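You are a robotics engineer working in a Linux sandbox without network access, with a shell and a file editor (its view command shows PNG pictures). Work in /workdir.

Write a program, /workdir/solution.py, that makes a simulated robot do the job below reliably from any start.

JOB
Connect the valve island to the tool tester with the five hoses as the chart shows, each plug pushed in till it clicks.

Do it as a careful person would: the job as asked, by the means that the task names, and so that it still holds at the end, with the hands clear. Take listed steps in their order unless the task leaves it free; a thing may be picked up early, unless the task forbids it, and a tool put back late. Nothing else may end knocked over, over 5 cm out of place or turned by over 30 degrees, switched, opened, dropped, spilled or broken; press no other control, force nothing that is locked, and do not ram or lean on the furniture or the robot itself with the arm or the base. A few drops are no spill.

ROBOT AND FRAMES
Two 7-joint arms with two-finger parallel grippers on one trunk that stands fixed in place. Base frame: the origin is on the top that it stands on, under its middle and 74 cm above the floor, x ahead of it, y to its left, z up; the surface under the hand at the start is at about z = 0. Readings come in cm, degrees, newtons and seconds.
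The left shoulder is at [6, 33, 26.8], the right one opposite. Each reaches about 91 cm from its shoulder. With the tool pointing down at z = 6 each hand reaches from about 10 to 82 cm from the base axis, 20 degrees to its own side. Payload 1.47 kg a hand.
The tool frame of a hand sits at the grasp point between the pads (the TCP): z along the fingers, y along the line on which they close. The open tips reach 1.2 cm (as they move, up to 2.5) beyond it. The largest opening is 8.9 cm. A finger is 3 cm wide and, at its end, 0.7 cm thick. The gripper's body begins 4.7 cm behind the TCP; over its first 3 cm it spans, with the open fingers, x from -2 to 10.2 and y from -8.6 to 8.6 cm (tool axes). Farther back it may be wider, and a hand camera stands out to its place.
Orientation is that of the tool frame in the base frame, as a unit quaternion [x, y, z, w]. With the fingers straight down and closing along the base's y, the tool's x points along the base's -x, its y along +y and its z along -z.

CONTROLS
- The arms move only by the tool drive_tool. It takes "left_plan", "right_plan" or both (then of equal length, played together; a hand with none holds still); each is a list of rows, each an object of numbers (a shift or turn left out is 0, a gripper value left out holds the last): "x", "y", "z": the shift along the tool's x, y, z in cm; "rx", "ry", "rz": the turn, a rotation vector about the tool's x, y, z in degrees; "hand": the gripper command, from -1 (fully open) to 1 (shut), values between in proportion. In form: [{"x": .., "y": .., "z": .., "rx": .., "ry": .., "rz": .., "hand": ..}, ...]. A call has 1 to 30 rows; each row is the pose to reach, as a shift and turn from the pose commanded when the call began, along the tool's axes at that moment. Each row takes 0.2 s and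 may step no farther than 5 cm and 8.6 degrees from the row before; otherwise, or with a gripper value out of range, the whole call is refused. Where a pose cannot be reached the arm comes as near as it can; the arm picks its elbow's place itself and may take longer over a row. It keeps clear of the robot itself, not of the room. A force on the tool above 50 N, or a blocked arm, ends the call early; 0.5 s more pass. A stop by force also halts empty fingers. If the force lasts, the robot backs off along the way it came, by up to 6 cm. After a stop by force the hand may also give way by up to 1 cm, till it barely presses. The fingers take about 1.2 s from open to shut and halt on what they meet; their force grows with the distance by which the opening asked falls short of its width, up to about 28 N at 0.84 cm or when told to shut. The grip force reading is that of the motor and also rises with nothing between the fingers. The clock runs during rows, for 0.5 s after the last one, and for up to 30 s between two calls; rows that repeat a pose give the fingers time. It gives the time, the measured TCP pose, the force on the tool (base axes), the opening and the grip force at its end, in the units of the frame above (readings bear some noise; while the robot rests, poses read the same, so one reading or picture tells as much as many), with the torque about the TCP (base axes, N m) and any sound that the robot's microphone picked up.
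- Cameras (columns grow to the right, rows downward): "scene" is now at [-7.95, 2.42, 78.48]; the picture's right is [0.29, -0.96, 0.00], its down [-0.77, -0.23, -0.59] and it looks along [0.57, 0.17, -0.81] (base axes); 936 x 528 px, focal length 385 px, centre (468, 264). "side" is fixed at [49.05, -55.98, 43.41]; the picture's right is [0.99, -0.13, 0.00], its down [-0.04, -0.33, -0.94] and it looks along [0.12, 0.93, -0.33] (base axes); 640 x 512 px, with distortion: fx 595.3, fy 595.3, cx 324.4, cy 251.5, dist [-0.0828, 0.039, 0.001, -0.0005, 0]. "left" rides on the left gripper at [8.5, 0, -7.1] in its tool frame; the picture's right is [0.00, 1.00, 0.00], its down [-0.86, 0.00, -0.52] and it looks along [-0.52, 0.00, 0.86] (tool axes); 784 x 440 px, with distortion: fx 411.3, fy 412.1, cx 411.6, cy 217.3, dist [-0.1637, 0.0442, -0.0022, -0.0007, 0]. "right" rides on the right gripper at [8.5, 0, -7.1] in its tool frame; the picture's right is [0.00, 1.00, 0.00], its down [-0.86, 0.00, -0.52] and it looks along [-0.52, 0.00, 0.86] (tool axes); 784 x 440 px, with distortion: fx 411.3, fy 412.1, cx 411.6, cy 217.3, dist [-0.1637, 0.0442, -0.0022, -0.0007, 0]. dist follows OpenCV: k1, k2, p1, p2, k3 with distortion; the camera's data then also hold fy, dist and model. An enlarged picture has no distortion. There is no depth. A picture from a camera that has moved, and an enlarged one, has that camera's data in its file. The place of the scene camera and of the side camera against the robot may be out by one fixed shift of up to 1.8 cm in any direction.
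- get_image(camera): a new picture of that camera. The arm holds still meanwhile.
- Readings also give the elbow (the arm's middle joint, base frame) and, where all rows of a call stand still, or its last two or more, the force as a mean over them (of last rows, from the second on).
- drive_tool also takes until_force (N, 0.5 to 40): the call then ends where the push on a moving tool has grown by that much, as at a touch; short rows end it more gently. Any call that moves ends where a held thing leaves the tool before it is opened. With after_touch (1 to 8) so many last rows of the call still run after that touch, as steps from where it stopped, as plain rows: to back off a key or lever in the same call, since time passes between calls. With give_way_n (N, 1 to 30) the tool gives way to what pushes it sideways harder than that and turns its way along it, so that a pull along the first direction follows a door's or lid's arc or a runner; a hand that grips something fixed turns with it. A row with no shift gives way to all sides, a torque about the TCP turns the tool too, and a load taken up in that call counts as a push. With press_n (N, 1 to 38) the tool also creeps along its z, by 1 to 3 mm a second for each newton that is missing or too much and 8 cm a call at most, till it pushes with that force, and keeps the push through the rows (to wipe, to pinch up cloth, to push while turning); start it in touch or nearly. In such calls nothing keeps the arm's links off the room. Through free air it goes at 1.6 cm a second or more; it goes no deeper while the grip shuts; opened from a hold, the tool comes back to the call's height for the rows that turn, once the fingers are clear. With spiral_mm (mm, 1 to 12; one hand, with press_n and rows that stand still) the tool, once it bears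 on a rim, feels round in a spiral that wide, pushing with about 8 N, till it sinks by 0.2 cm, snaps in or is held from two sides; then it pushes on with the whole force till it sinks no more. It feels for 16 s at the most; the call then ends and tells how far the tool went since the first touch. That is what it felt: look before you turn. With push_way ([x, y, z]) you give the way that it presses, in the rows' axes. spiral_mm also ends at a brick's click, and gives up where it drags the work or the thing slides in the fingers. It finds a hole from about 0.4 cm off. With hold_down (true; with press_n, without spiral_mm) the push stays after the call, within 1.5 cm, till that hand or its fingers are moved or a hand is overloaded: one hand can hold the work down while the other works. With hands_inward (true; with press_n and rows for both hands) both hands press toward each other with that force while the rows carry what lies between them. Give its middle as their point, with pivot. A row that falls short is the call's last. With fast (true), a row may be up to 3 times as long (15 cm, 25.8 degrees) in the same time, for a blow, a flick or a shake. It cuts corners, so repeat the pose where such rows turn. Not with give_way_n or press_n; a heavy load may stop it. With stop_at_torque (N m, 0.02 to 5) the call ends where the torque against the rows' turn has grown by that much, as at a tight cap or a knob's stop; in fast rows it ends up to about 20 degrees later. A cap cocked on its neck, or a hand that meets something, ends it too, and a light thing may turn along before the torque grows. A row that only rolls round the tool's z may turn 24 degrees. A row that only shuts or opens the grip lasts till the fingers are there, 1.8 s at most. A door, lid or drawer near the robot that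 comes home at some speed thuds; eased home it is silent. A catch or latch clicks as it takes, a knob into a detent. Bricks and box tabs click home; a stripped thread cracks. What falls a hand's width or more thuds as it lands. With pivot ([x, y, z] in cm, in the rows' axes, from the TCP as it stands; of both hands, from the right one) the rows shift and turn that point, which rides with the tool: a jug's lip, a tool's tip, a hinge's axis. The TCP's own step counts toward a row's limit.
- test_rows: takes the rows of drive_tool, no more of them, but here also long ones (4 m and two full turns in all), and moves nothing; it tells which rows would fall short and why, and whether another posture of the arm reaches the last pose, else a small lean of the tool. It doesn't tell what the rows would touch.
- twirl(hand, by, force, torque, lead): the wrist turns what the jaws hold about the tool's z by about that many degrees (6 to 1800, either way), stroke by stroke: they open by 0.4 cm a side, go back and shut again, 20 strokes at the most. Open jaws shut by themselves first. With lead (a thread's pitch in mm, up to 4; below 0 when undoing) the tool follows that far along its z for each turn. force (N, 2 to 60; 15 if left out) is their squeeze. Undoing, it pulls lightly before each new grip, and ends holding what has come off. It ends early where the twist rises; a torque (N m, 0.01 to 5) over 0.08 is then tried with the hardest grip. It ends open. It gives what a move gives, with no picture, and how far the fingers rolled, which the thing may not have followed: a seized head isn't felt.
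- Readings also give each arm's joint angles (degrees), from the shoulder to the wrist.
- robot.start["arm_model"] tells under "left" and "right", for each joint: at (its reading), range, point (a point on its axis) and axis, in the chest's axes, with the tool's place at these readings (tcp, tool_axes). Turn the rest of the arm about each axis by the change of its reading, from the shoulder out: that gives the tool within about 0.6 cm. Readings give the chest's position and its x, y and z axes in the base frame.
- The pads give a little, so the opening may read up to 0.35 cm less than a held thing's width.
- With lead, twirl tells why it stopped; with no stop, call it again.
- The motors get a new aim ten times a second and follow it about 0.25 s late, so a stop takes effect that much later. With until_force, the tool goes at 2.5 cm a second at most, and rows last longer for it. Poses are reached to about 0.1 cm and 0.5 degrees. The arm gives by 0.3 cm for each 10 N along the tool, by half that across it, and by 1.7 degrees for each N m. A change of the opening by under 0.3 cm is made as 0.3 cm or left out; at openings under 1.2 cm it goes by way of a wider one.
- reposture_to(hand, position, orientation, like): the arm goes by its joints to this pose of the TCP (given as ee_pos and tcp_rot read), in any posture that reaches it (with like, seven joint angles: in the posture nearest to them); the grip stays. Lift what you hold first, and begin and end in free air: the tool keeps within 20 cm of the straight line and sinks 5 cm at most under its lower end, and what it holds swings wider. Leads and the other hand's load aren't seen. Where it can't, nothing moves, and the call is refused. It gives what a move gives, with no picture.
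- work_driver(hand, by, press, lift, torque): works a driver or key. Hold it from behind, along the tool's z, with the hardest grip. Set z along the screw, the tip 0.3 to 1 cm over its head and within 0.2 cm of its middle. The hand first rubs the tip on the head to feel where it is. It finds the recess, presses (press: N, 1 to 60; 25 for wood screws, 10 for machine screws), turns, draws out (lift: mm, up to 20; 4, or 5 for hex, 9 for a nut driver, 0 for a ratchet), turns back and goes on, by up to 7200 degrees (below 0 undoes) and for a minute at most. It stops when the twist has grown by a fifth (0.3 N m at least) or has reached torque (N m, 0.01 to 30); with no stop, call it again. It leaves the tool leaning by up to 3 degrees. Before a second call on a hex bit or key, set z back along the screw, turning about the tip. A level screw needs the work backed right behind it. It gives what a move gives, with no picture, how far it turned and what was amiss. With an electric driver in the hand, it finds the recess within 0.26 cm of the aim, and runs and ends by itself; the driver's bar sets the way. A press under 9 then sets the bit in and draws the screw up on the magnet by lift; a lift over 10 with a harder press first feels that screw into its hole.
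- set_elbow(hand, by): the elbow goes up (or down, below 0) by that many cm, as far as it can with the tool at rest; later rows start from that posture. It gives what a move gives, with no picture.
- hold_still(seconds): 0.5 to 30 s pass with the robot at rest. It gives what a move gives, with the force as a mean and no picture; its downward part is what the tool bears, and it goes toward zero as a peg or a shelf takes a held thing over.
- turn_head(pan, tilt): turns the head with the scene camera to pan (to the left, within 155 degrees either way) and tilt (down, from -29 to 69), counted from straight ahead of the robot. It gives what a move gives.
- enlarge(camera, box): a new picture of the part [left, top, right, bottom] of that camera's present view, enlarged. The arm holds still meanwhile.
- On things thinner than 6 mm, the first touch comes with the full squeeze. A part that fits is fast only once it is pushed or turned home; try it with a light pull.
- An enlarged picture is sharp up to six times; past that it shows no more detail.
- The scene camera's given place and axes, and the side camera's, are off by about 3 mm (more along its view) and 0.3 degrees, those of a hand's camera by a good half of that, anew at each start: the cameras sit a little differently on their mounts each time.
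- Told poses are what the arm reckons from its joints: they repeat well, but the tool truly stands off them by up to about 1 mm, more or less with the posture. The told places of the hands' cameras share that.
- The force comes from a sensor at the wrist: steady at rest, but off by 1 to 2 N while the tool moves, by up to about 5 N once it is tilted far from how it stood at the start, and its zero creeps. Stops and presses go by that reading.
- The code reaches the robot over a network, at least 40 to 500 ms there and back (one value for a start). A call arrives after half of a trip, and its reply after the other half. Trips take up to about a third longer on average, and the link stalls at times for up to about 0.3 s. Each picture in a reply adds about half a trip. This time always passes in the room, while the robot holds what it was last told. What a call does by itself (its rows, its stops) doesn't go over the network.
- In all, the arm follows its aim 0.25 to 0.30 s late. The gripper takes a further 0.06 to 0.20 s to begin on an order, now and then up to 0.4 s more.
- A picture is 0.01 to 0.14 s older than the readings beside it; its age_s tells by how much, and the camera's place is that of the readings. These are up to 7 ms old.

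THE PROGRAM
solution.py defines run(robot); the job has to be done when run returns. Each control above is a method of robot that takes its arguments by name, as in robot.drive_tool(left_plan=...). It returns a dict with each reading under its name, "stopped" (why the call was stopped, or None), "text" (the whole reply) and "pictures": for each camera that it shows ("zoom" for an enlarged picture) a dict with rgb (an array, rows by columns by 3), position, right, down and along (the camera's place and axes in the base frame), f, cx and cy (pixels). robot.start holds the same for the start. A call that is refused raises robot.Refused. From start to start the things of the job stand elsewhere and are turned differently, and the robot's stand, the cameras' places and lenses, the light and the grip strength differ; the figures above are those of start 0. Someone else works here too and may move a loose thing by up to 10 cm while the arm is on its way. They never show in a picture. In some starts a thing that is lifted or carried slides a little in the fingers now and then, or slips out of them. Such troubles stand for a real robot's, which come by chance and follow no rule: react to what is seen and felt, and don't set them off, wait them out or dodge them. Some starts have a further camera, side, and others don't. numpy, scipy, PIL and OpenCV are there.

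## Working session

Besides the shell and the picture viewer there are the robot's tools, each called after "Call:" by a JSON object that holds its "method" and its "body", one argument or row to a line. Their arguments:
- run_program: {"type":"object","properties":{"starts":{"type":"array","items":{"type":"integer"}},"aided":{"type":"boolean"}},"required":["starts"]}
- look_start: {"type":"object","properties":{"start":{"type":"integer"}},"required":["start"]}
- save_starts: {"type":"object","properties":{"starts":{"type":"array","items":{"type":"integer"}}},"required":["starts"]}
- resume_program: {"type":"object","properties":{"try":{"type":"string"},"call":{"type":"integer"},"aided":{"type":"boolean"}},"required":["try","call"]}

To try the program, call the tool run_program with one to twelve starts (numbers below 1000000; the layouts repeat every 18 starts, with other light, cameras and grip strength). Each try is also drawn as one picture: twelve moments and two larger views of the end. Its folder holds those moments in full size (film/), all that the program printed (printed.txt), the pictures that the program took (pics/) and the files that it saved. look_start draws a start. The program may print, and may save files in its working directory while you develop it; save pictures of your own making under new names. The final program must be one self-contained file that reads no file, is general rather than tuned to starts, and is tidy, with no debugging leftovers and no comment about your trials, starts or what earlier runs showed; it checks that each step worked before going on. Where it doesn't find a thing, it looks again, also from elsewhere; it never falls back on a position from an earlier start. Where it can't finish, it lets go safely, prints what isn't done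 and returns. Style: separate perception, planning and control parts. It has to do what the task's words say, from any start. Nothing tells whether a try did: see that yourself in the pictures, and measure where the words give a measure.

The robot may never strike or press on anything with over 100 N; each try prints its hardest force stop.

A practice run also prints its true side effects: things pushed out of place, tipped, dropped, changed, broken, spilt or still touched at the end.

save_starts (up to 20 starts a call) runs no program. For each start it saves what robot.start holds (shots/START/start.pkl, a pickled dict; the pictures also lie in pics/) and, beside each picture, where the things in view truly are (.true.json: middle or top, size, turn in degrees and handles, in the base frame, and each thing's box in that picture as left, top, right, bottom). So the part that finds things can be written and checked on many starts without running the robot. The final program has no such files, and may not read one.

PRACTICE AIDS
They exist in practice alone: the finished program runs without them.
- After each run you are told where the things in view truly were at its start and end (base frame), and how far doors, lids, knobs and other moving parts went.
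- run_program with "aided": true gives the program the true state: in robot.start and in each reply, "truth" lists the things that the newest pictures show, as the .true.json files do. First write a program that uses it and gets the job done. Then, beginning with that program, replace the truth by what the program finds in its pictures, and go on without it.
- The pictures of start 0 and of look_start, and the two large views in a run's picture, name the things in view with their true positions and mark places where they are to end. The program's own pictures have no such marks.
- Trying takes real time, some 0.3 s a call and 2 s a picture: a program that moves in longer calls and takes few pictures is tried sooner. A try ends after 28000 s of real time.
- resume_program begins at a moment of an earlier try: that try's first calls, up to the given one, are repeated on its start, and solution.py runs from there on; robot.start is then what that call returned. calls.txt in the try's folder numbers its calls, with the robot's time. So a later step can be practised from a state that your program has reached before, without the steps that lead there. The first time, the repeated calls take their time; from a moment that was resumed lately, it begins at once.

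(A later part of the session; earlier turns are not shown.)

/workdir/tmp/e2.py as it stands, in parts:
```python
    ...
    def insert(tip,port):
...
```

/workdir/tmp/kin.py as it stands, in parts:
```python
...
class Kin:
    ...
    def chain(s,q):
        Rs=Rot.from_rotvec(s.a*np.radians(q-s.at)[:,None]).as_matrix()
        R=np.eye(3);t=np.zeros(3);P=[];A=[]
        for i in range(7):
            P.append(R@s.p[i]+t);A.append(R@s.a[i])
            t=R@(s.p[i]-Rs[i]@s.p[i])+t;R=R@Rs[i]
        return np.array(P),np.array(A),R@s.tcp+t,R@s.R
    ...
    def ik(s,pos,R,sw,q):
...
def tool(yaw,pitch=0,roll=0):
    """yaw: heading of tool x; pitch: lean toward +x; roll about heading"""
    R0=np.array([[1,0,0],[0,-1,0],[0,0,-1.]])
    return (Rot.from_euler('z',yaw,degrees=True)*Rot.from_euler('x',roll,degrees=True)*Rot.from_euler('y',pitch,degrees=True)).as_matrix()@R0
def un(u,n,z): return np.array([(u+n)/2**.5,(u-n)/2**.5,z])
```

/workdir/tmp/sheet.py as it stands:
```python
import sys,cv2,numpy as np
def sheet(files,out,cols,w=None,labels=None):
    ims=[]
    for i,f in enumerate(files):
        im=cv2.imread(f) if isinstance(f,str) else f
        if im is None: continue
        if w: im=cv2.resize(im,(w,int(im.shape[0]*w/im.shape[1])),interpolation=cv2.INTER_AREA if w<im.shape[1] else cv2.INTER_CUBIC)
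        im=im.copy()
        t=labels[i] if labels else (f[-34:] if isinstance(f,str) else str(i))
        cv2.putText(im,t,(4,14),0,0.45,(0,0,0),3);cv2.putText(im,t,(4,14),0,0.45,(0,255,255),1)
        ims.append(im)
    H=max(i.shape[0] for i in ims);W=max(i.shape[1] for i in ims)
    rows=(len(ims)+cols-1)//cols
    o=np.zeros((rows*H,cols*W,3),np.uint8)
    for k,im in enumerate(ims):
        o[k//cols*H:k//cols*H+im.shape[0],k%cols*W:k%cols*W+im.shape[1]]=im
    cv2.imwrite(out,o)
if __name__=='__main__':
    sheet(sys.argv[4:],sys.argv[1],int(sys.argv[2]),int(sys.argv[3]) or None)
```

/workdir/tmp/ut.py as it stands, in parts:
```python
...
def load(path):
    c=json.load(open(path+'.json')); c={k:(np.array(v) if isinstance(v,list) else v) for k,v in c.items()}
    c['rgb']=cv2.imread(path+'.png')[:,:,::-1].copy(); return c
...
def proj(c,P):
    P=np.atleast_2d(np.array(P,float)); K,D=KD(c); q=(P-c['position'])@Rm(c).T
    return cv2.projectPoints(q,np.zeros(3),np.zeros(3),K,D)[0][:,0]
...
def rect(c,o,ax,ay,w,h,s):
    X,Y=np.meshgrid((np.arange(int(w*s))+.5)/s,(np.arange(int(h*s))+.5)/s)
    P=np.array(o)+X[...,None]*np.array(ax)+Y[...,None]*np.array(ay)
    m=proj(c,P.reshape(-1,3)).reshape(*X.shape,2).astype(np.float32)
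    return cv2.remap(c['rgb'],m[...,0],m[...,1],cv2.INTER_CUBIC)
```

View /workdir/tmp/ov.jpg

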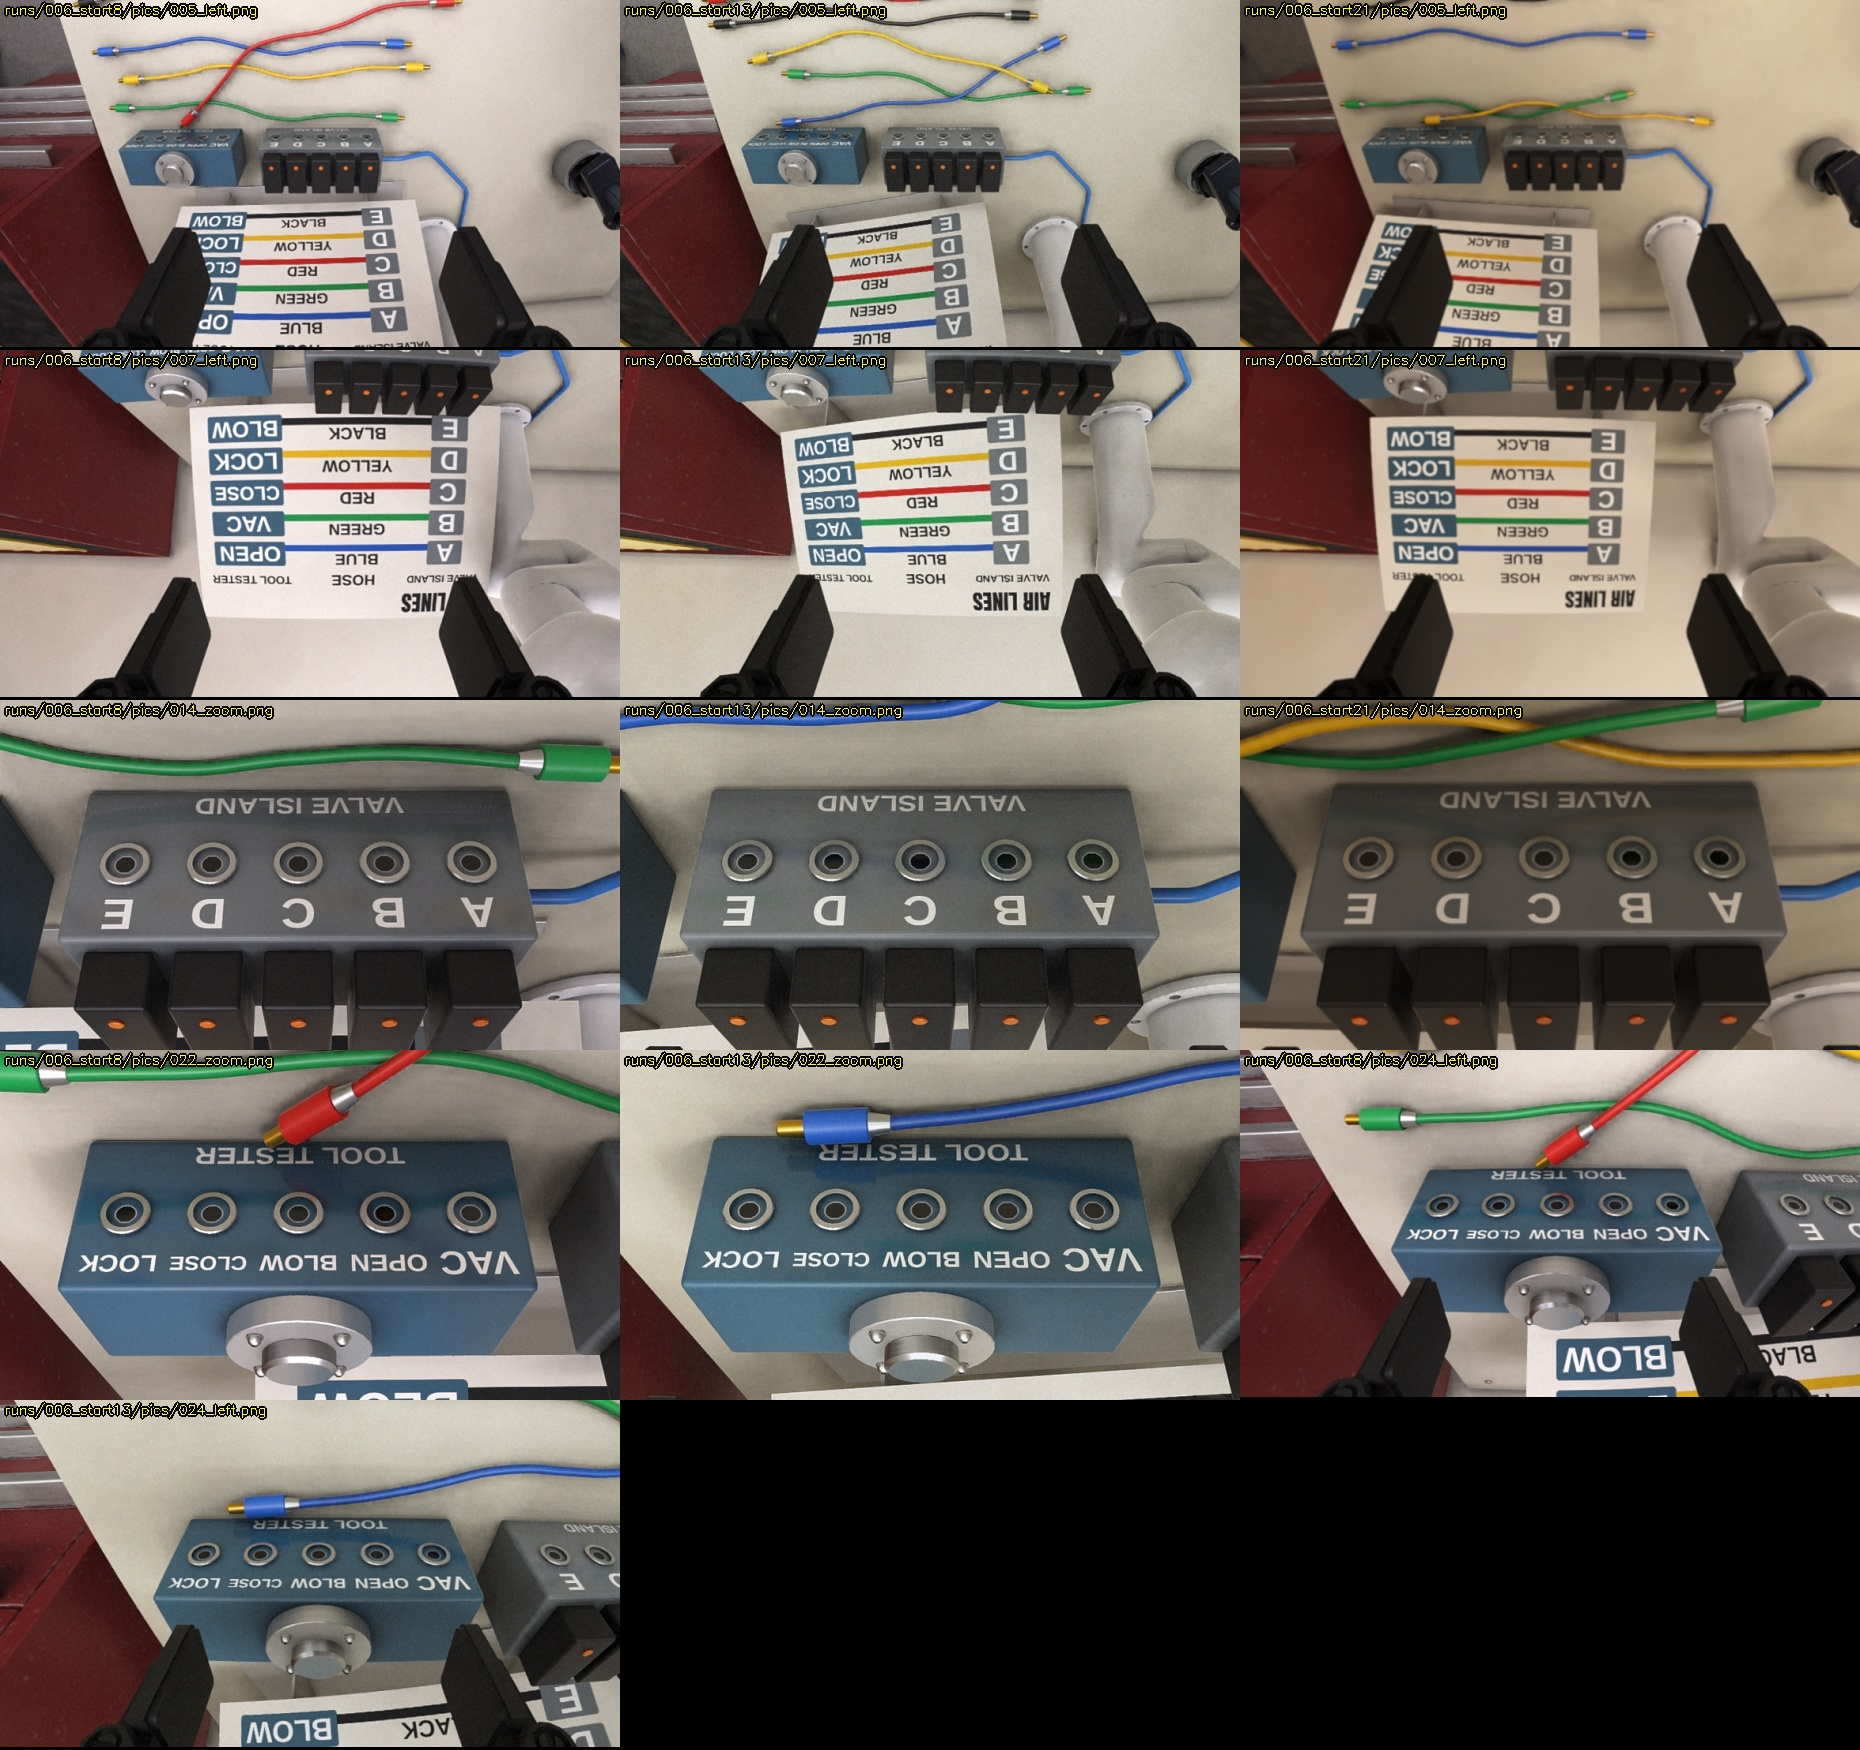

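```bash
cd /workdir; ls runs/006_start21/pics | grep png | tr '\n' ' '; cut -c1-220 runs/006_start21/printed.txt | tail -22; python3 - <<'E'
import json
for s in range(18):
    import glob
    t=json.load(open(glob.glob(f'shots/{s}/pics/*scene.true.json')[0]))
    if s==0: print(json.dumps(t)[:1500])
E
```

```text
000_left.png 000_right.png 000_scene.png 000_side.png 005_left.png 007_left.png 008_zoom.png 011_left.png 013_left.png 014_zoom.png 017_left.png 022_left.png 023_zoom.png 025_left.png 030_left.png 031_scene.png 032_side.png park r 2.2 p [ 6.31 78.89 40.09] e [-31.86  52.72   9.87] sw 2 F [-0.14 -0.28  0.  ] T [-0.04  0.    0.  ] w 8.89 0.0 []
move l 3.8 p [56.26 -8.73 45.99] e [-0.05 -0.04 -0.01] sw 20 F [-0.07  0.07  0.2 ] T [ 0.01  0.02 -0.01] w 8.89 0.1 []
ik True [  93.98   26.61 -104.92   81.66   26.49  104.11  -50.69]
repost l 8.6 p [50.   20.06 43.98] e [-0.    0.06 -0.02] sw 38 F [-0.07 -0.49 -0.2 ] T [-0.07  0.    0.  ] w 8.89 0.0 []
move l 11.5 p [58.   21.04 29.79] e [-0.   -0.02  0.05] sw 45 F [ 0.35  1.63 -1.5 ] T [ 0.32 -0.04  0.04] w 8.89 0.1 []
move l 15.3 p [57.97 21.04 35.33] e [-0.03  0.02 -0.07] sw 15 F [-0.99 -0.42  0.3 ] T [-0.06  0.13  0.02] w 8.89 0.0 []
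move l 18.2 p [50.02 15.99 17.26] e [ 0.02 -0.07 -0.01] sw 34 F [ 1.2   0.78 -1.  ] T [ 0.18 -0.14  0.08] w 8.89 0.0 []
move l 21.1 p [50.01 10.03 14.09] e [ 0.01 -0.01 -0.06] sw 20 F [ 0.49  0.78 -0.8 ] T [ 0.13 -0.07  0.01] w 8.89 0.1 []
move l 23.6 p [61.96 14.09 14.06] e [-0.04  0.05 -0.09] sw 27 F [ 0.21  0.64 -0.8 ] T [ 0.1  -0.04  0.01] w 8.89 0.1 []
elbow -8.9 l 25.3 p [62.   14.01 14.16] e [-0.   -0.03  0.01] sw 59 F [ 0.28  0.14 -0.4 ] T [ 0.02 -0.05  0.01] w 8.89 0.0 []
move l 27.2 p [73.04 16.04 17.21] e [ 0.04 -0.02 -0.06] sw 65 F [ 1.06  0.78 -1.3 ] T [ 0.17 -0.14  0.08] w 8.89 0.0 []
move l 29.9 p [72.97 10.1  14.14] e [-0.03  0.06 -0.01] sw 58 F [ 0.35  0.35 -0.5 ] T [ 0.06 -0.05  0.02] w 8.89 0.0 []
move l 31.9 p [74.03 12.96  8.94] e [ 0.03 -0.04 -0.06] sw 56 F [-0.21 -0.07  0.1 ] T [-0.02  0.02  0.  ] w 8.89 0.1 []
elbow -1.6 l 33.3 p [74.01 12.98  8.97] e [ 0.01 -0.02 -0.03] sw 63 F [ 0.35 -0.07 -0.2 ] T [-0.02 -0.05  0.  ] w 8.89 0.1 []
move l 35.6 p [79.97 11.51  6.97] e [-0.03  0.01 -0.03] sw 63 F [0.42 0.   0.1 ] T [-0.01 -0.06  0.01] w 1.8 0.1 []
{"time_s": 0.0, "things": [{"name": "blue hose", "centre": [48.4, 36.0, 0.4], "corners": [[33.9, 21.3, 0.7], [63.3, 50.3, 0.7], [63.3, 50.3, 0.7], [33.9, 21.3, 0.7]], "top_z": 0.7, "box": [379, 194, 443, 304]}, {"name": "blue hose plug", "centre": [32.3, 19.8, 0.7], "size": [1.4, 1.4, 4.9], "yaw": 134.0, "tilt": 90, "foot_top_z": [0.0, 1.4], "box": [441, 303, 452, 322]}, {"name": "blue hose plug", "centre": [65.0, 51.7, 0.7], "size": [1.4, 1.4, 4.9], "yaw": 130.0, "tilt": 90, "foot_top_z": [0.0, 1.5], "box": [374, 183, 382, 195]}, {"name": "green hose", "centre": [46.1, 23.0, 0.4], "corners": [[35.0, 5.7, 0.7], [35.0, 5.7, 0.7], [58.9, 39.2, 0.7], [58.9, 39.2, 0.7]], "top_z": 0.7, "box": [410, 213, 510,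 318]}, {"name": "green hose plug", "centre": [33.9, 3.7, 0.7], "size": [1.4, 1.4, 4.9], "yaw": 148.0, "tilt": 90, "foot_top_z": [0.0, 1.4], "box": [508, 316, 526, 333]}, {"name": "green hose plug", "centre": [60.5, 40.8, 0.7], "size": [1.4, 1.4, 4.9], "yaw": 135.0, "tilt": 90, "foot_top_z": [0.0, 1.5], "box": [403, 202, 412, 214]}, {"name": "red hose", "centre": [64.4, 19.7, 0.4], "corners": [[49.4, 5.6, 0.7], [79.6, 33.6, 0.7], [79.6, 33.6, 0.7], [49.4, 5.6, 0.7]], "top_z": 0.7, "box": [452, 169, 523, 268]}, {"name": "red hose plug", "centre": [47.7, 4.1, 0.7], "size": [1.4, 1.4, 4.9], "yaw": 133.0, "tilt": 90, "foot_top_z": [0.0, 1.4], "box": [522, 267, 534, 283]}, {"name": "red hose plug", "centre": [81.3, 35.1, 0.7], "size": [1.4, 1.4, 4.9], "yaw": 133.0, "tilt": 90, "foot
```

```bash
cd /workdir; cat > tmp/c1.py <<'E'
import sys;sys.path.insert(0,'tmp')
from ut import *;from kin import un
import json,glob
np.set_printoptions(precision=2,suppress=True,linewidth=200)
for s in [8,4,2,13,10,16,21,23]:
    c=load(f'runs/006_start{s}/pics/011_left')
    o=rect(c,un(30,33,.5),un(1,0,0),un(0,-1,0),55,22,10).astype(float)
    w=np.median(o.reshape(-1,3),0)
    t=json.load(open(glob.glob(f'shots/{s%18}/pics/*scene.true.json')[0]))['things']
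    out={}
    for th in t:
        if 'plug' in th['name']:
            p=proj(c,th['centre'])[0].round().astype(int)
            v=np.median(c['rgb'][p[1]-2:p[1]+3,p[0]-2:p[0]+3].reshape(-1,3),0)/w
            out[th['name'].split()[0]]=v
    print(s,w,*[f'{k} {out[k]}' for k in sorted(out)])
E
python3 tmp/c1.py; python3 - <<'E'
import cv2,numpy as np
a=[cv2.imread(f'/workdir/runs/006_start{s}/pics/{n}_left.png') for s,n in [(8,'029'),(13,'029'),(21,'030'),(4,'029')]]
a=[x for x in a if x is not None]
cv2.imwrite('/workdir/tmp/ov.jpg',np.vstack([np.hstack(a[:2]),np.hstack(a[-2:])]))
E
```

```text
8 [234. 223. 213.] black [0.32 0.32 0.35] blue [0.38 0.6  1.12] green [0.25 0.77 0.46] red [0.94 0.23 0.23] yellow [1.09 1.   0.34]
4 [244. 224. 192.] black [0.21 0.21 0.22] blue [0.25 0.47 1.02] green [0.2  0.71 0.39] red [0.96 0.22 0.19] yellow [1.05 1.   0.24]
2 [234. 233. 219.] black [0.19 0.19 0.21] blue [0.3  0.51 1.03] green [0.28 0.79 0.49] red [1.02 0.23 0.22] yellow [1.08 0.95 0.17]
13 [222. 216. 199.] black [0.41 0.4  0.44] blue [0.34 0.55 1.05] green [0.36 0.9  0.57] red [1.12 0.47 0.47] yellow [1.11 1.03 0.4 ]
10 [246. 224. 188.] black [0.3  0.3  0.31] blue [0.43 0.66 1.22] green [0.36 0.9  0.57] red [1.04 0.4  0.4 ] yellow [1.04 1.04 0.39]
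16 [221. 208. 189.] black [0.24 0.23 0.25] blue [0.25 0.45 0.96] green [0.36 0.84 0.54] red [0.99 0.28 0.28] yellow [1.1  1.05 0.45]
21 [187. 165. 140.] black [0.18 0.17 0.19] blue [0.21 0.44 1.03] green [0.18 0.65 0.34] red [0.99 0.2  0.17] yellow [0.93 0.75 0.13]
23 [190. 179. 158.] black [0.21 0.2  0.19] blue [0.13 0.26 0.59] green [0.16 0.54 0.32] red [0.74 0.19 0.17] yellow [0.83 0.68 0.22]
```

View /workdir/tmp/ov.jpg

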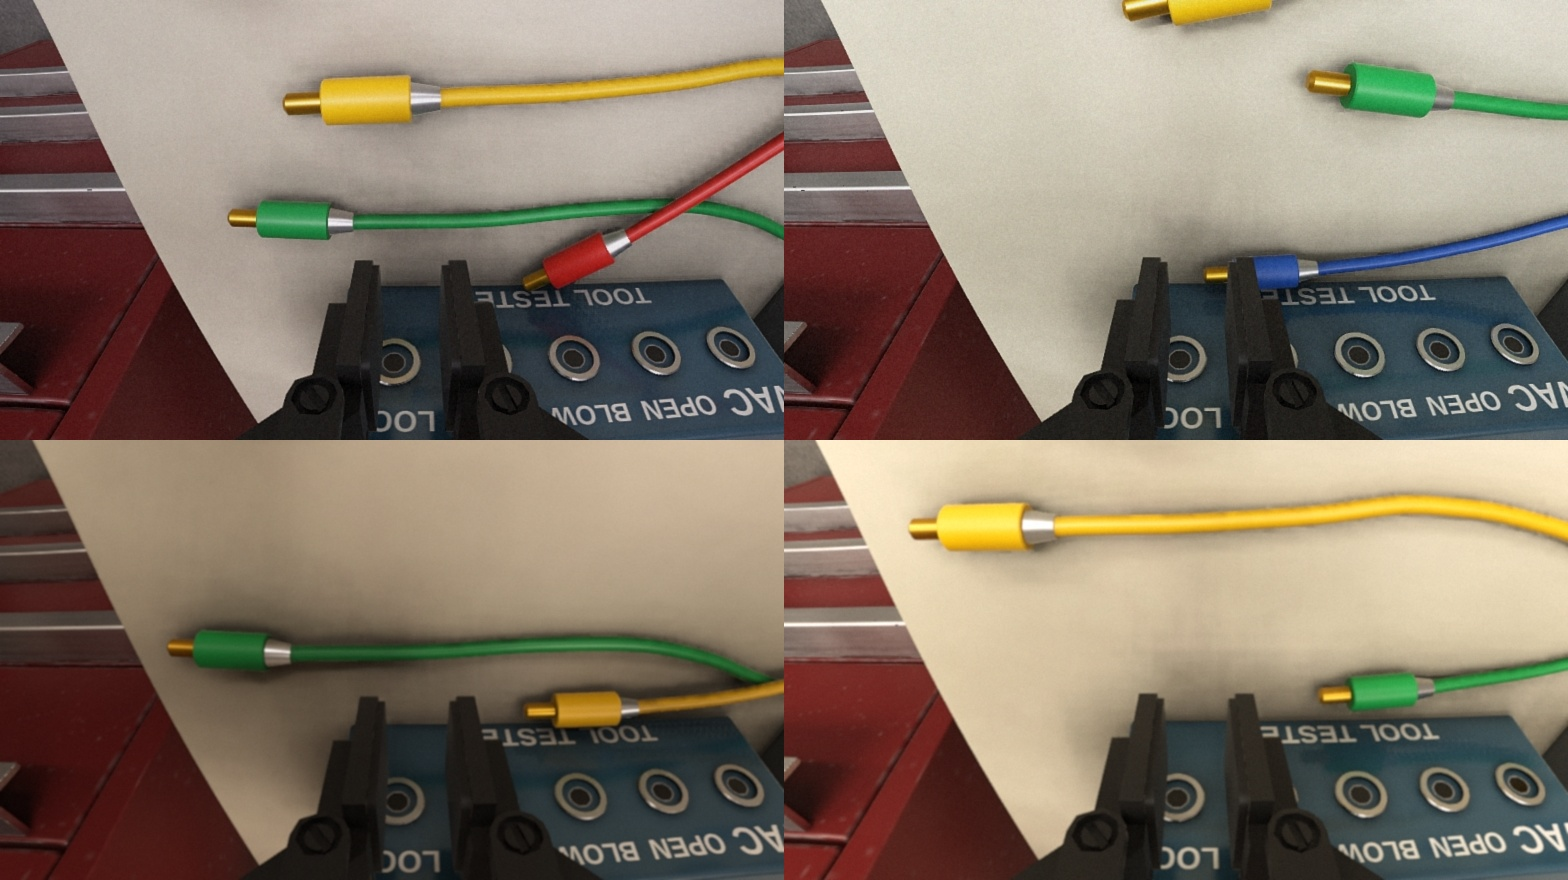

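```bash
cd /workdir; python3 tmp/sheet.py tmp/ov.jpg 2 784 runs/003_start0/pics/{012,017,019,023,028,041}_left.png; tail -40 runs/005_start0/printed.txt | cut -c1-170
```

```text
move l 63.8 p [66.2  10.78  6.42] e [ 0.09 -0.02  0.  ] sw 39 F [ 0.14  0.14 -0.1 ] T [ 0.02 -0.02 -0.01] w 1.44 28.1 []
--- -0.25 0
move l 64.9 p [66.05 10.8   6.41] e [ 0.04 -0.   -0.01] sw 40 F [ 0.14 -0.28 -0.5 ] T [-0.01 -0.01 -0.01] w 1.44 27.5 []
move l 66.5 p [66.08 10.4   6.47] e [0.07 0.15 0.05] sw 40 F [ 1.46  2.5  -0.55] T [-0.09  0.06 -0.07] w 1.44 27.6 []
move l 68.0 p [66.09 10.36  6.48] e [0.08 0.41 0.06] sw 39 F [ 2.47  6.   -2.01] T [-0.19  0.04 -0.09] w 1.44 28.0 []
move l 68.8 p [66.   10.76  6.44] e [-0.01 -0.04  0.02] sw 40 F [ 0.28 -0.28 -0.1 ] T [-0.03 -0.03  0.  ] w 1.44 28.0 []
--- 0 0.15
move l 69.9 p [66.31 10.8   6.58] e [ 0.05 -0.    0.01] sw 40 F [ 0.14 -0.14 -0.8 ] T [ 0.01 -0.01 -0.01] w 1.44 28.1 []
move l 71.5 p [66.22 10.39  6.58] e [-0.04  0.14  0.01] sw 39 F [ 0.4   2.74 -2.22] T [-0.08  0.06 -0.04] w 1.44 28.2 []
move l 73.0 p [66.23 10.32  6.54] e [-0.03  0.37 -0.03] sw 39 F [ 0.27  6.26 -3.41] T [-0.19  0.04 -0.03] w 1.44 27.6 []
move l 73.8 p [66.36 10.8   6.62] e [ 0.1  -0.    0.05] sw 40 F [ 0.21 -0.49 -0.5 ] T [-0.05 -0.02 -0.02] w 1.44 27.8 []
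--- 0 0.25
move l 74.9 p [66.34 10.8   6.68] e [0.08 0.   0.01] sw 40 F [ 0.07 -0.21 -0.4 ] T [-0.01 -0.01 -0.01] w 1.44 27.6 []
move l 76.6 p [66.26 10.44  6.67] e [-0.    0.19  0.  ] sw 39 F [-0.71  3.25 -0.05] T [ 0.02 -0.02  0.02] w 1.44 27.8 []
move l 78.0 p [66.21 10.42  6.71] e [-0.05  0.47  0.04] sw 39 F [ 1.46  7.06 -1.9 ] T [-0.18  0.03 -0.06] w 1.44 27.6 []
move l 78.9 p [66.32 10.77  6.71] e [ 0.06 -0.03  0.04] sw 39 F [ 0.28 -0.   -0.5 ] T [ 0.01 -0.04  0.  ] w 1.44 27.7 []
--- 0 0.35
move l 79.9 p [66.28 10.8   6.79] e [0.02 0.   0.02] sw 40 F [ 0.14 -0.14 -0.5 ] T [ 0.01 -0.01 -0.02] w 1.44 27.4 []
move l 81.6 p [66.31 10.43  6.75] e [ 0.05  0.18 -0.02] sw 40 F [ 0.29  2.82 -0.67] T [-0.06 -0.   -0.03] w 1.44 27.5 []
move l 83.0 p [66.27 10.42  6.78] e [0.01 0.47 0.01] sw 40 F [ 1.28  7.46 -1.54] T [-0.14  0.01 -0.05] w 1.44 27.9 []
move l 83.9 p [66.3  10.79  6.78] e [ 0.04 -0.01  0.01] sw 40 F [ 0.07 -0.21 -0.6 ] T [ 0.01 -0.01 -0.02] w 1.44 28.1 []
--- 0 -0.15
move l 85.0 p [66.32 10.8   6.32] e [ 0.06 -0.    0.05] sw 40 F [ 0.21  0.07 -0.2 ] T [ 0.02 -0.02 -0.02] w 1.44 27.6 []
move l 86.6 p [66.28 10.3   6.31] e [0.02 0.05 0.04] sw 40 F [0.6  1.36 0.22] T [ 0.06 -0.03 -0.03] w 1.44 27.8 []
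move l 88.0 p [66.28 10.19  6.38] e [0.02 0.24 0.11] sw 39 F [-1.02  3.65  1.18] T [-0.02 -0.08  0.03] w 1.44 28.1 []
move l 88.9 p [66.34 10.72  6.25] e [ 0.08 -0.08 -0.02] sw 40 F [ 0.28 -0.14 -0.6 ] T [ 0.01 -0.05  0.  ] w 1.44 27.9 []
--- 0 -0.25
move l 89.9 p [66.31 10.76  6.26] e [ 0.05 -0.04  0.09] sw 40 F [ 0.07  0.07 -0.3 ] T [ 0.04 -0.02 -0.01] w 1.44 27.6 []
move l 91.6 p [66.27 10.35  6.24] e [0.01 0.1  0.07] sw 39 F [-0.17  2.42  0.34] T [ 0.02 -0.05  0.  ] w 1.44 27.9 []
move l 93.0 p [66.27 10.28  6.32] e [0.01 0.33 0.15] sw 39 F [-1.04  5.45  1.63] T [0.03 0.01 0.02] w 1.44 27.7 []
move l 93.9 p [66.31 10.73  6.2 ] e [ 0.05 -0.07  0.03] sw 39 F [ 0.21 -0.35  0.  ] T [-0.04 -0.03 -0.01] w 1.44 28.0 []
--- 0 -0.35
move l 95.0 p [66.3  10.79  6.07] e [ 0.04 -0.01  0.  ] sw 39 F [ 0.07 -0.49 -0.4 ] T [-0.05  0.01 -0.01] w 1.44 27.3 []
move l 96.7 p [66.27 10.44  6.13] e [0.01 0.19 0.06] sw 40 F [ 0.33  3.49 -0.78] T [-0.11  0.04 -0.03] w 1.44 28.0 []
move l 98.2 p [66.26 10.42  6.15] e [-0.    0.47  0.08] sw 40 F [ 1.34  7.08 -1.72] T [-0.18  0.04 -0.05] w 1.44 27.8 []
move l 99.0 p [66.3  10.79  6.14] e [ 0.04 -0.01  0.07] sw 40 F [ 0.42  0.28 -0.3 ] T [ 0.06 -0.06 -0.01] w 1.44 27.6 []
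move l 99.9 p [66.62 10.84  6.76] e [0.06 0.04 0.04] sw 40 F [ 0.14 -0.   -0.3 ] T [ 0.02 -0.02  0.  ] w 1.44 28.0 []
move l 100.7 p [66.62 10.55  6.75] e [0.06 0.05 0.03] sw 40 F [ 0.14  0.14 -0.3 ] T [ 0.02 -0.04 -0.02] w 1.44 27.9 []
spiral l 108.8 p [66.19  9.11  6.63] e [-0.37 -1.39 -0.09] sw 32 F [ 0.35 10.53 -0.16] T [0.04 0.01 0.04] w 1.44 27.6 ['the left tool went since the first touch: [-1.2, 0
[{'name': 'green hose plug', 'centre': [36.4, 7.2, 0.7], 'size': [1.4, 1.4, 4.9], 'yaw': -59.0, 'tilt': 90, 'foot_top_z': [-0.1, 1.6]}, {'name': 'green hose plug', 'centr
```

View /workdir/tmp/ov.jpg

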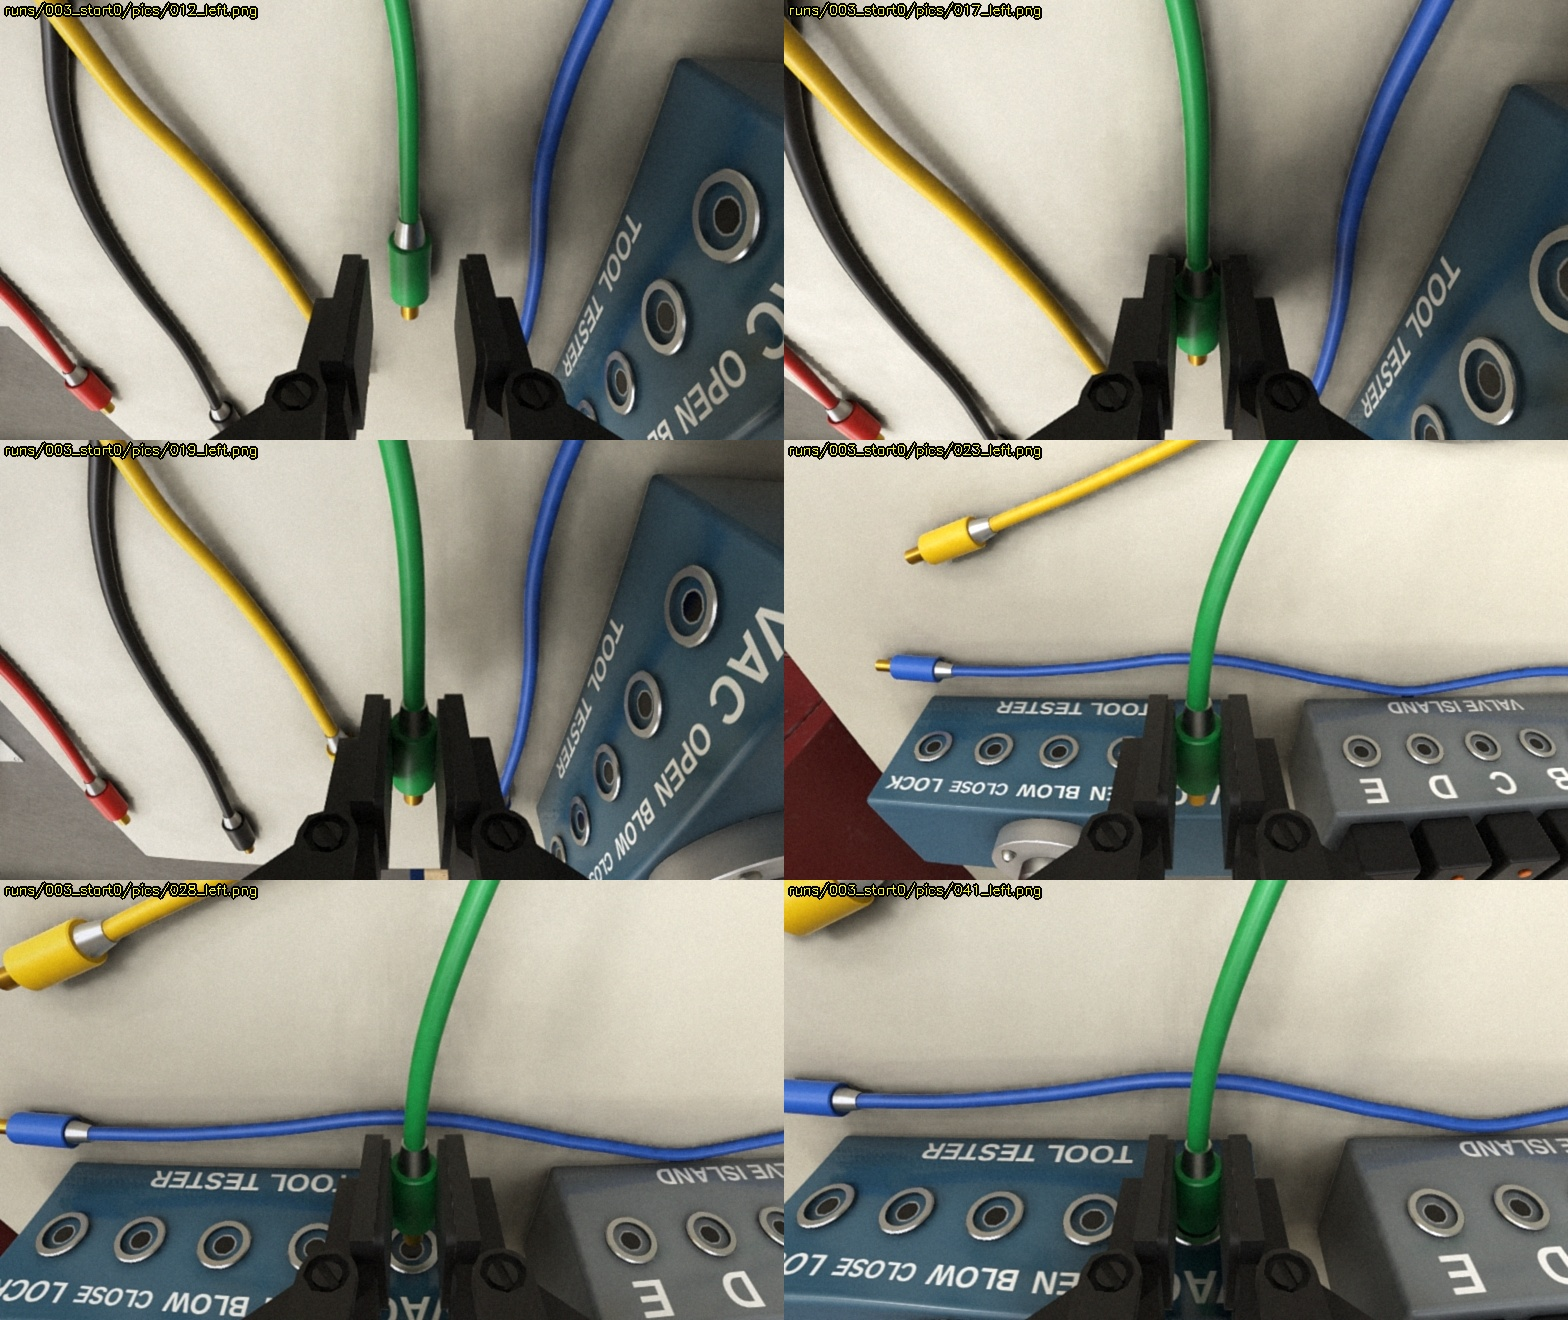

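```bash
cd /workdir; cat > tmp/k2.py <<'E'
import sys;sys.path.insert(0,'tmp')
from kin import *;import pickle
np.set_printoptions(precision=1,suppress=True,linewidth=200)
for s in range(18):
    st=pickle.load(open(f'shots/{s}/start.pkl','rb'))
    k=Kin(st['arm_model']['left'],np.array(st['chest position']));P=k.chain(k.at)[0]
    print(s,st['chest position'],P[1],st['pictures']['scene']['position'],k.at,st['left_ee_pos'],st['right_ee_pos'])
print(k.lim)
st=pickle.load(open(f'shots/8/start.pkl','rb'));k=Kin(st['arm_model']['left'],np.array(st['chest position']))
def cam_pose(cam,yaw,tilt):
    R=tool(yaw,tilt-31.1);return cam-R@np.array([8.5,0,-7.1]),R
def links(q):
    P,_,p,_=k.chain(q);pts=[P[1],P[3],P[5],p]
    return np.vstack([np.linspace(a,b,12) for a,b in zip(pts,pts[1:])])
pole=np.linspace([-3,0,0],[-8,2.4,78],40)
edge=np.vstack([np.linspace([12.5,35.2,33.6],[19.9,28.2,7.4],20),np.linspace([12.5,35.2,33.6],[41.2,65.9,33.6],20)])
def d(a,b): return np.linalg.norm(a[:,None]-b,axis=2).min()
poses=dict(survey=cam_pose(un(58,29,46),-45,19),survey2=cam_pose(un(40,29,46),-45,19),mid=cam_pose(un(56,28,28),-45,50),chart=cam_pose(un(48,20,33),-35,70),
 lock=(un(80.5,10,6.5),tool(-45,8)),vac=(un(66,10,6.5),tool(-45,8)),A=(un(43,10,6.5),tool(-45,8)),E=(un(57.6,10,6.5),tool(-45,8)),
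 lane1=(un(38,14,3),tool(225,8)),lane5=(un(38,31,3),tool(225,8)),near=(un(28,14,3),tool(45,8)),end1=(un(1,15,6),tool(45,0)),end5=(un(1,29,6),tool(45,0)),g=(un(55,32,3),tool(45,0)))
for n,(p,R) in poses.items():
    q=np.array([80,40,-80,110,30,80,-50.]);o=[]
    for sw in [64,48,32,16,0,-16]:
        q,ok=k.ik(p,R,sw,q);L=links(q);o.append(f'{sw}:{"" if ok else "X"} pole {d(L,pole):.0f} ch {d(L[4:],edge):.1f} J1 {q[0]:.0f} ez {k.chain(q)[0][3][2]:.0f}')
    print(n,' | '.join(o))
E
python3 tmp/k2.py
```

```text
0 [-0.02, -0.0, 26.8] [ 6.  33.  26.8] [-8.   2.4 78.5] [-55.2 -20.3  25.8 121.    8.9  77.5 147.1] [41.15, 49.1, 31.32] [39.1, 2.88, 39.11]
1 [-0.01, 0.01, 26.81] [ 6.  33.  26.8] [-8.   2.5 78.5] [-55.4 -19.5  27.4 118.5   9.   79.1 149. ] [42.11, 48.16, 32.31] [31.77, 4.07, 36.52]
2 [0.01, 0.0, 26.81] [ 6.  33.  26.8] [-8.2  2.5 78.3] [-47.5 -35.   26.2 130.6  14.8  81.8 152.3] [37.54, 39.89, 31.36] [46.19, 2.79, 35.27]
3 [0.01, 0.0, 26.8] [ 6.  33.  26.8] [-8.   1.5 78.2] [-63.8 -22.3  31.8 120.9  11.8  78.5 143.7] [40.75, 49.44, 31.58] [39.08, 2.42, 37.37]
4 [-0.0, -0.01, 26.82] [ 6.  33.  26.8] [-8.1  2.5 78.4] [-50.5 -40.6  22.9 127.8  14.7  90.5 147.5] [34.06, 40.66, 35.32] [31.53, 5.64, 39.26]
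5 [0.01, 0.01, 26.81] [ 6.  33.  26.8] [-8.   3.1 78.7] [-49.8 -40.4  23.2 128.7  14.9  89.3 148.2] [34.37, 40.38, 34.66] [46.27, 1.66, 33.88]
6 [0.02, 0.01, 26.8] [ 6.  33.  26.8] [-8.   1.5 78.2] [-39.1 -38.   11.7 123.1   7.2  94.3 150.7] [32.19, 42.61, 38.63] [38.55, 6.94, 36.89]
7 [-0.0, 0.01, 26.79] [ 6.  33.  26.8] [-8.1  3.3 78.7] [-52.6 -45.1  25.1 125.4  17.6  96.6 147.7] [32.93, 37.57, 37.44] [38.6, 7.02, 33.69]
8 [-0.01, 0.01, 26.8] [ 6.  33.  26.8] [-8.   3.2 78.7] [-31.8 -34.5  11.4 120.9   6.4  93.1 158. ] [34.75, 40.32, 38.69] [31.79, 3.89, 38.68]
9 [-0.01, -0.0, 26.8] [ 6.  33.  26.8] [-7.8  1.7 78.5] [-48.4 -18.1  19.9 121.9   6.2  75.2 149.1] [41.43, 49.77, 30.21] [38.94, 4.03, 35.91]
10 [0.01, 0.01, 26.79] [ 6.  33.  26.8] [-7.7  1.6 78.6] [-51.1 -37.4  21.7 121.2  13.   94.1 147.3] [34.43, 41.71, 38.33] [46.21, 1.13, 36.59]
11 [-0.0, -0.01, 26.81] [ 6.  33.  26.8] [-9.2  5.5 78.9] [-54.7 -25.3  28.6 117.   11.9  85.7 150.6] [40.86, 44.11, 35.57] [39.05, 3.61, 31.42]
12 [0.01, -0.01, 26.81] [ 6.  33.  26.8] [-8.1  1.7 78.1] [-58.6 -22.9  23.9 120.9   9.2  80.3 142.1] [38.62, 51.13, 32.73] [31.84, 3.86, 39.11]
13 [-0.01, -0.01, 26.8] [ 6.  33.  26.8] [-8.2  3.1 78.4] [-99.5 -37.7  18.2 125.3  11.1  91.   95.3] [15.24, 60.91, 36.53] [38.65, 6.31, 31.1]
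14 [0.01, 0.02, 26.78] [ 6.  33.  26.8] [-8.2  2.9 78.4] [-49.6 -18.6  10.7 108.1   3.4  90.2 140.6] [36.47, 55.18, 39.36] [49.1, 2.3, 29.12]
15 [-0.01, -0.01, 26.8] [ 6.  33.  26.8] [-7.8  1.9 78.4] [-55.2 -15.7  26.3 111.1   6.8  83.1 149.6] [43.02, 49.78, 35.13] [38.49, 7.07, 32.87]
16 [-0.01, -0.0, 26.79] [ 6.  33.  26.8] [-7.7  2.5 78.8] [-61.2 -22.3  26.4 124.6  10.1  75.8 141. ] [38.79, 51.72, 29.97] [39.01, 3.14, 29.83]
17 [0.01, -0.01, 26.81] [ 6.  33.  26.8] [-8.1  1.6 78.1] [-51.5 -24.   26.2 112.5  10.4  89.3 152.5] [40.94, 43.64, 38.01] [46.24, 2.25, 33.16]
[[-175.  175.]
 [-116.  118.]
 [-175.  175.]
 [  -3.  181.]
 [-175.  175.]
 [ -95.  178.]
 [-175.  175.]]
survey 64: pole 25 ch 9.5 J1 76 ez 48 | 48: pole 25 ch 8.9 J1 82 ez 51 | 32: pole 27 ch 8.2 J1 88 ez 54 | 16: pole 31 ch 7.4 J1 94 ez 56 | 0:X pole 34 ch 6.6 J1 175 ez 56 | -16: pole 34 ch 5.8 J1 276 ez 56
survey2 64: pole 13 ch 12.9 J1 117 ez 48 | 48: pole 17 ch 12.1 J1 129 ez 51 | 32: pole 22 ch 11.2 J1 144 ez 54 | 16: pole 28 ch 10.1 J1 168 ez 56 | 0: pole 34 ch 8.9 J1 206 ez 56 | -16: pole 34 ch 7.7 J1 244 ez 56
mid 64: pole 25 ch 10.2 J1 76 ez 44 | 48: pole 26 ch 9.4 J1 77 ez 48 | 32: pole 28 ch 8.1 J1 73 ez 52 | 16: pole 32 ch 6.7 J1 60 ez 54 | 0: pole 34 ch 5.2 J1 13 ez 54 | -16: pole 34 ch 3.8 J1 -34 ez 54
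chart 64: pole 20 ch 11.1 J1 89 ez 46 | 48: pole 21 ch 10.2 J1 92 ez 50 | 32: pole 25 ch 9.0 J1 94 ez 53 | 16: pole 29 ch 7.7 J1 90 ez 55 | 0: pole 34 ch 6.3 J1 20 ez 56 | -16: pole 34 ch 4.9 J1 -49 ez 55
lock 64: pole 34 ch 5.2 J1 32 ez 36 | 48: pole 34 ch 4.8 J1 27 ez 40 | 32: pole 34 ch 4.0 J1 19 ez 43 | 16: pole 34 ch 2.7 J1 5 ez 45 | 0: pole 34 ch 1.5 J1 -14 ez 46 | -16: pole 34 ch 0.5 J1 -32 ez 45
vac 64: pole 29 ch 9.1 J1 62 ez 39 | 48: pole 30 ch 8.3 J1 59 ez 44 | 32: pole 32 ch 6.8 J1 51 ez 49 | 16: pole 34 ch 5.0 J1 33 ez 52 | 0: pole 34 ch 3.3 J1 -6 ez 53 | -16: pole 34 ch 2.8 J1 -44 ez 52
A 64: pole 9 ch 14.3 J1 113 ez 40 | 48: pole 13 ch 12.8 J1 114 ez 47 | 32: pole 19 ch 11.0 J1 117 ez 52 | 16: pole 26 ch 9.0 J1 123 ez 55 | 0: pole 34 ch 7.2 J1 198 ez 56 | -16: pole 34 ch 5.7 J1 275 ez 55
E 64: pole 22 ch 11.2 J1 80 ez 40 | 48: pole 24 ch 10.1 J1 78 ez 46 | 32: pole 27 ch 8.5 J1 74 ez 50 | 16: pole 32 ch 6.6 J1 60 ez 54 | 0: pole 34 ch 4.9 J1 1 ez 55 | -16: pole 34 ch 4.0 J1 -56 ez 54
lane1 64: pole 7 ch 15.4 J1 126 ez 39 | 48: pole 11 ch 13.8 J1 125 ez 46 | 32: pole 17 ch 11.7 J1 122 ez 51 | 16: pole 25 ch 9.3 J1 118 ez 55 | 0: pole 33 ch 6.8 J1 30 ez 56 | -16: pole 34 ch 4.6 J1 -55 ez 55
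lane5 64: pole 11 ch 13.8 J1 102 ez 37 | 48: pole 15 ch 12.7 J1 97 ez 42 | 32: pole 20 ch 11.0 J1 88 ez 47 | 16: pole 27 ch 8.8 J1 69 ez 50 | 0: pole 33 ch 6.3 J1 35 ez 51 | -16: pole 34 ch 4.0 J1 3 ez 50
near 64: pole 9 ch 15.8 J1 134 ez 40 | 48: pole 12 ch 14.1 J1 134 ez 46 | 32: pole 17 ch 12.1 J1 133 ez 51 | 16: pole 24 ch 9.8 J1 132 ez 55 | 0:X pole 31 ch 7.3 J1 130 ez 56 | -16: pole 34 ch 4.7 J1 128 ez 55
end1 64: pole 3 ch 16.7 J1 162 ez 40 | 48: pole 5 ch 15.2 J1 160 ez 46 | 32: pole 8 ch 13.3 J1 156 ez 50 | 16: pole 11 ch 11.3 J1 142 ez 54 | 0: pole 15 ch 9.1 J1 83 ez 55 | -16: pole 18 ch 7.0 J1 24 ez 54
end5 64: pole 3 ch 16.1 J1 133 ez 38 | 48: pole 6 ch 14.9 J1 128 ez 43 | 32: pole 10 ch 13.4 J1 120 ez 47 | 16: pole 15 ch 11.7 J1 102 ez 49 | 0: pole 20 ch 9.9 J1 74 ez 50 | -16: pole 25 ch 8.3 J1 46 ez 49
g 64: pole 26 ch 10.2 J1 69 ez 36 | 48: pole 28 ch 9.4 J1 64 ez 40 | 32: pole 30 ch 8.2 J1 55 ez 44 | 16: pole 33 ch 6.5 J1 39 ez 47 | 0: pole 34 ch 4.6 J1 17 ez 47 | -16: pole 34 ch 2.8 J1 -6 ez 47
```

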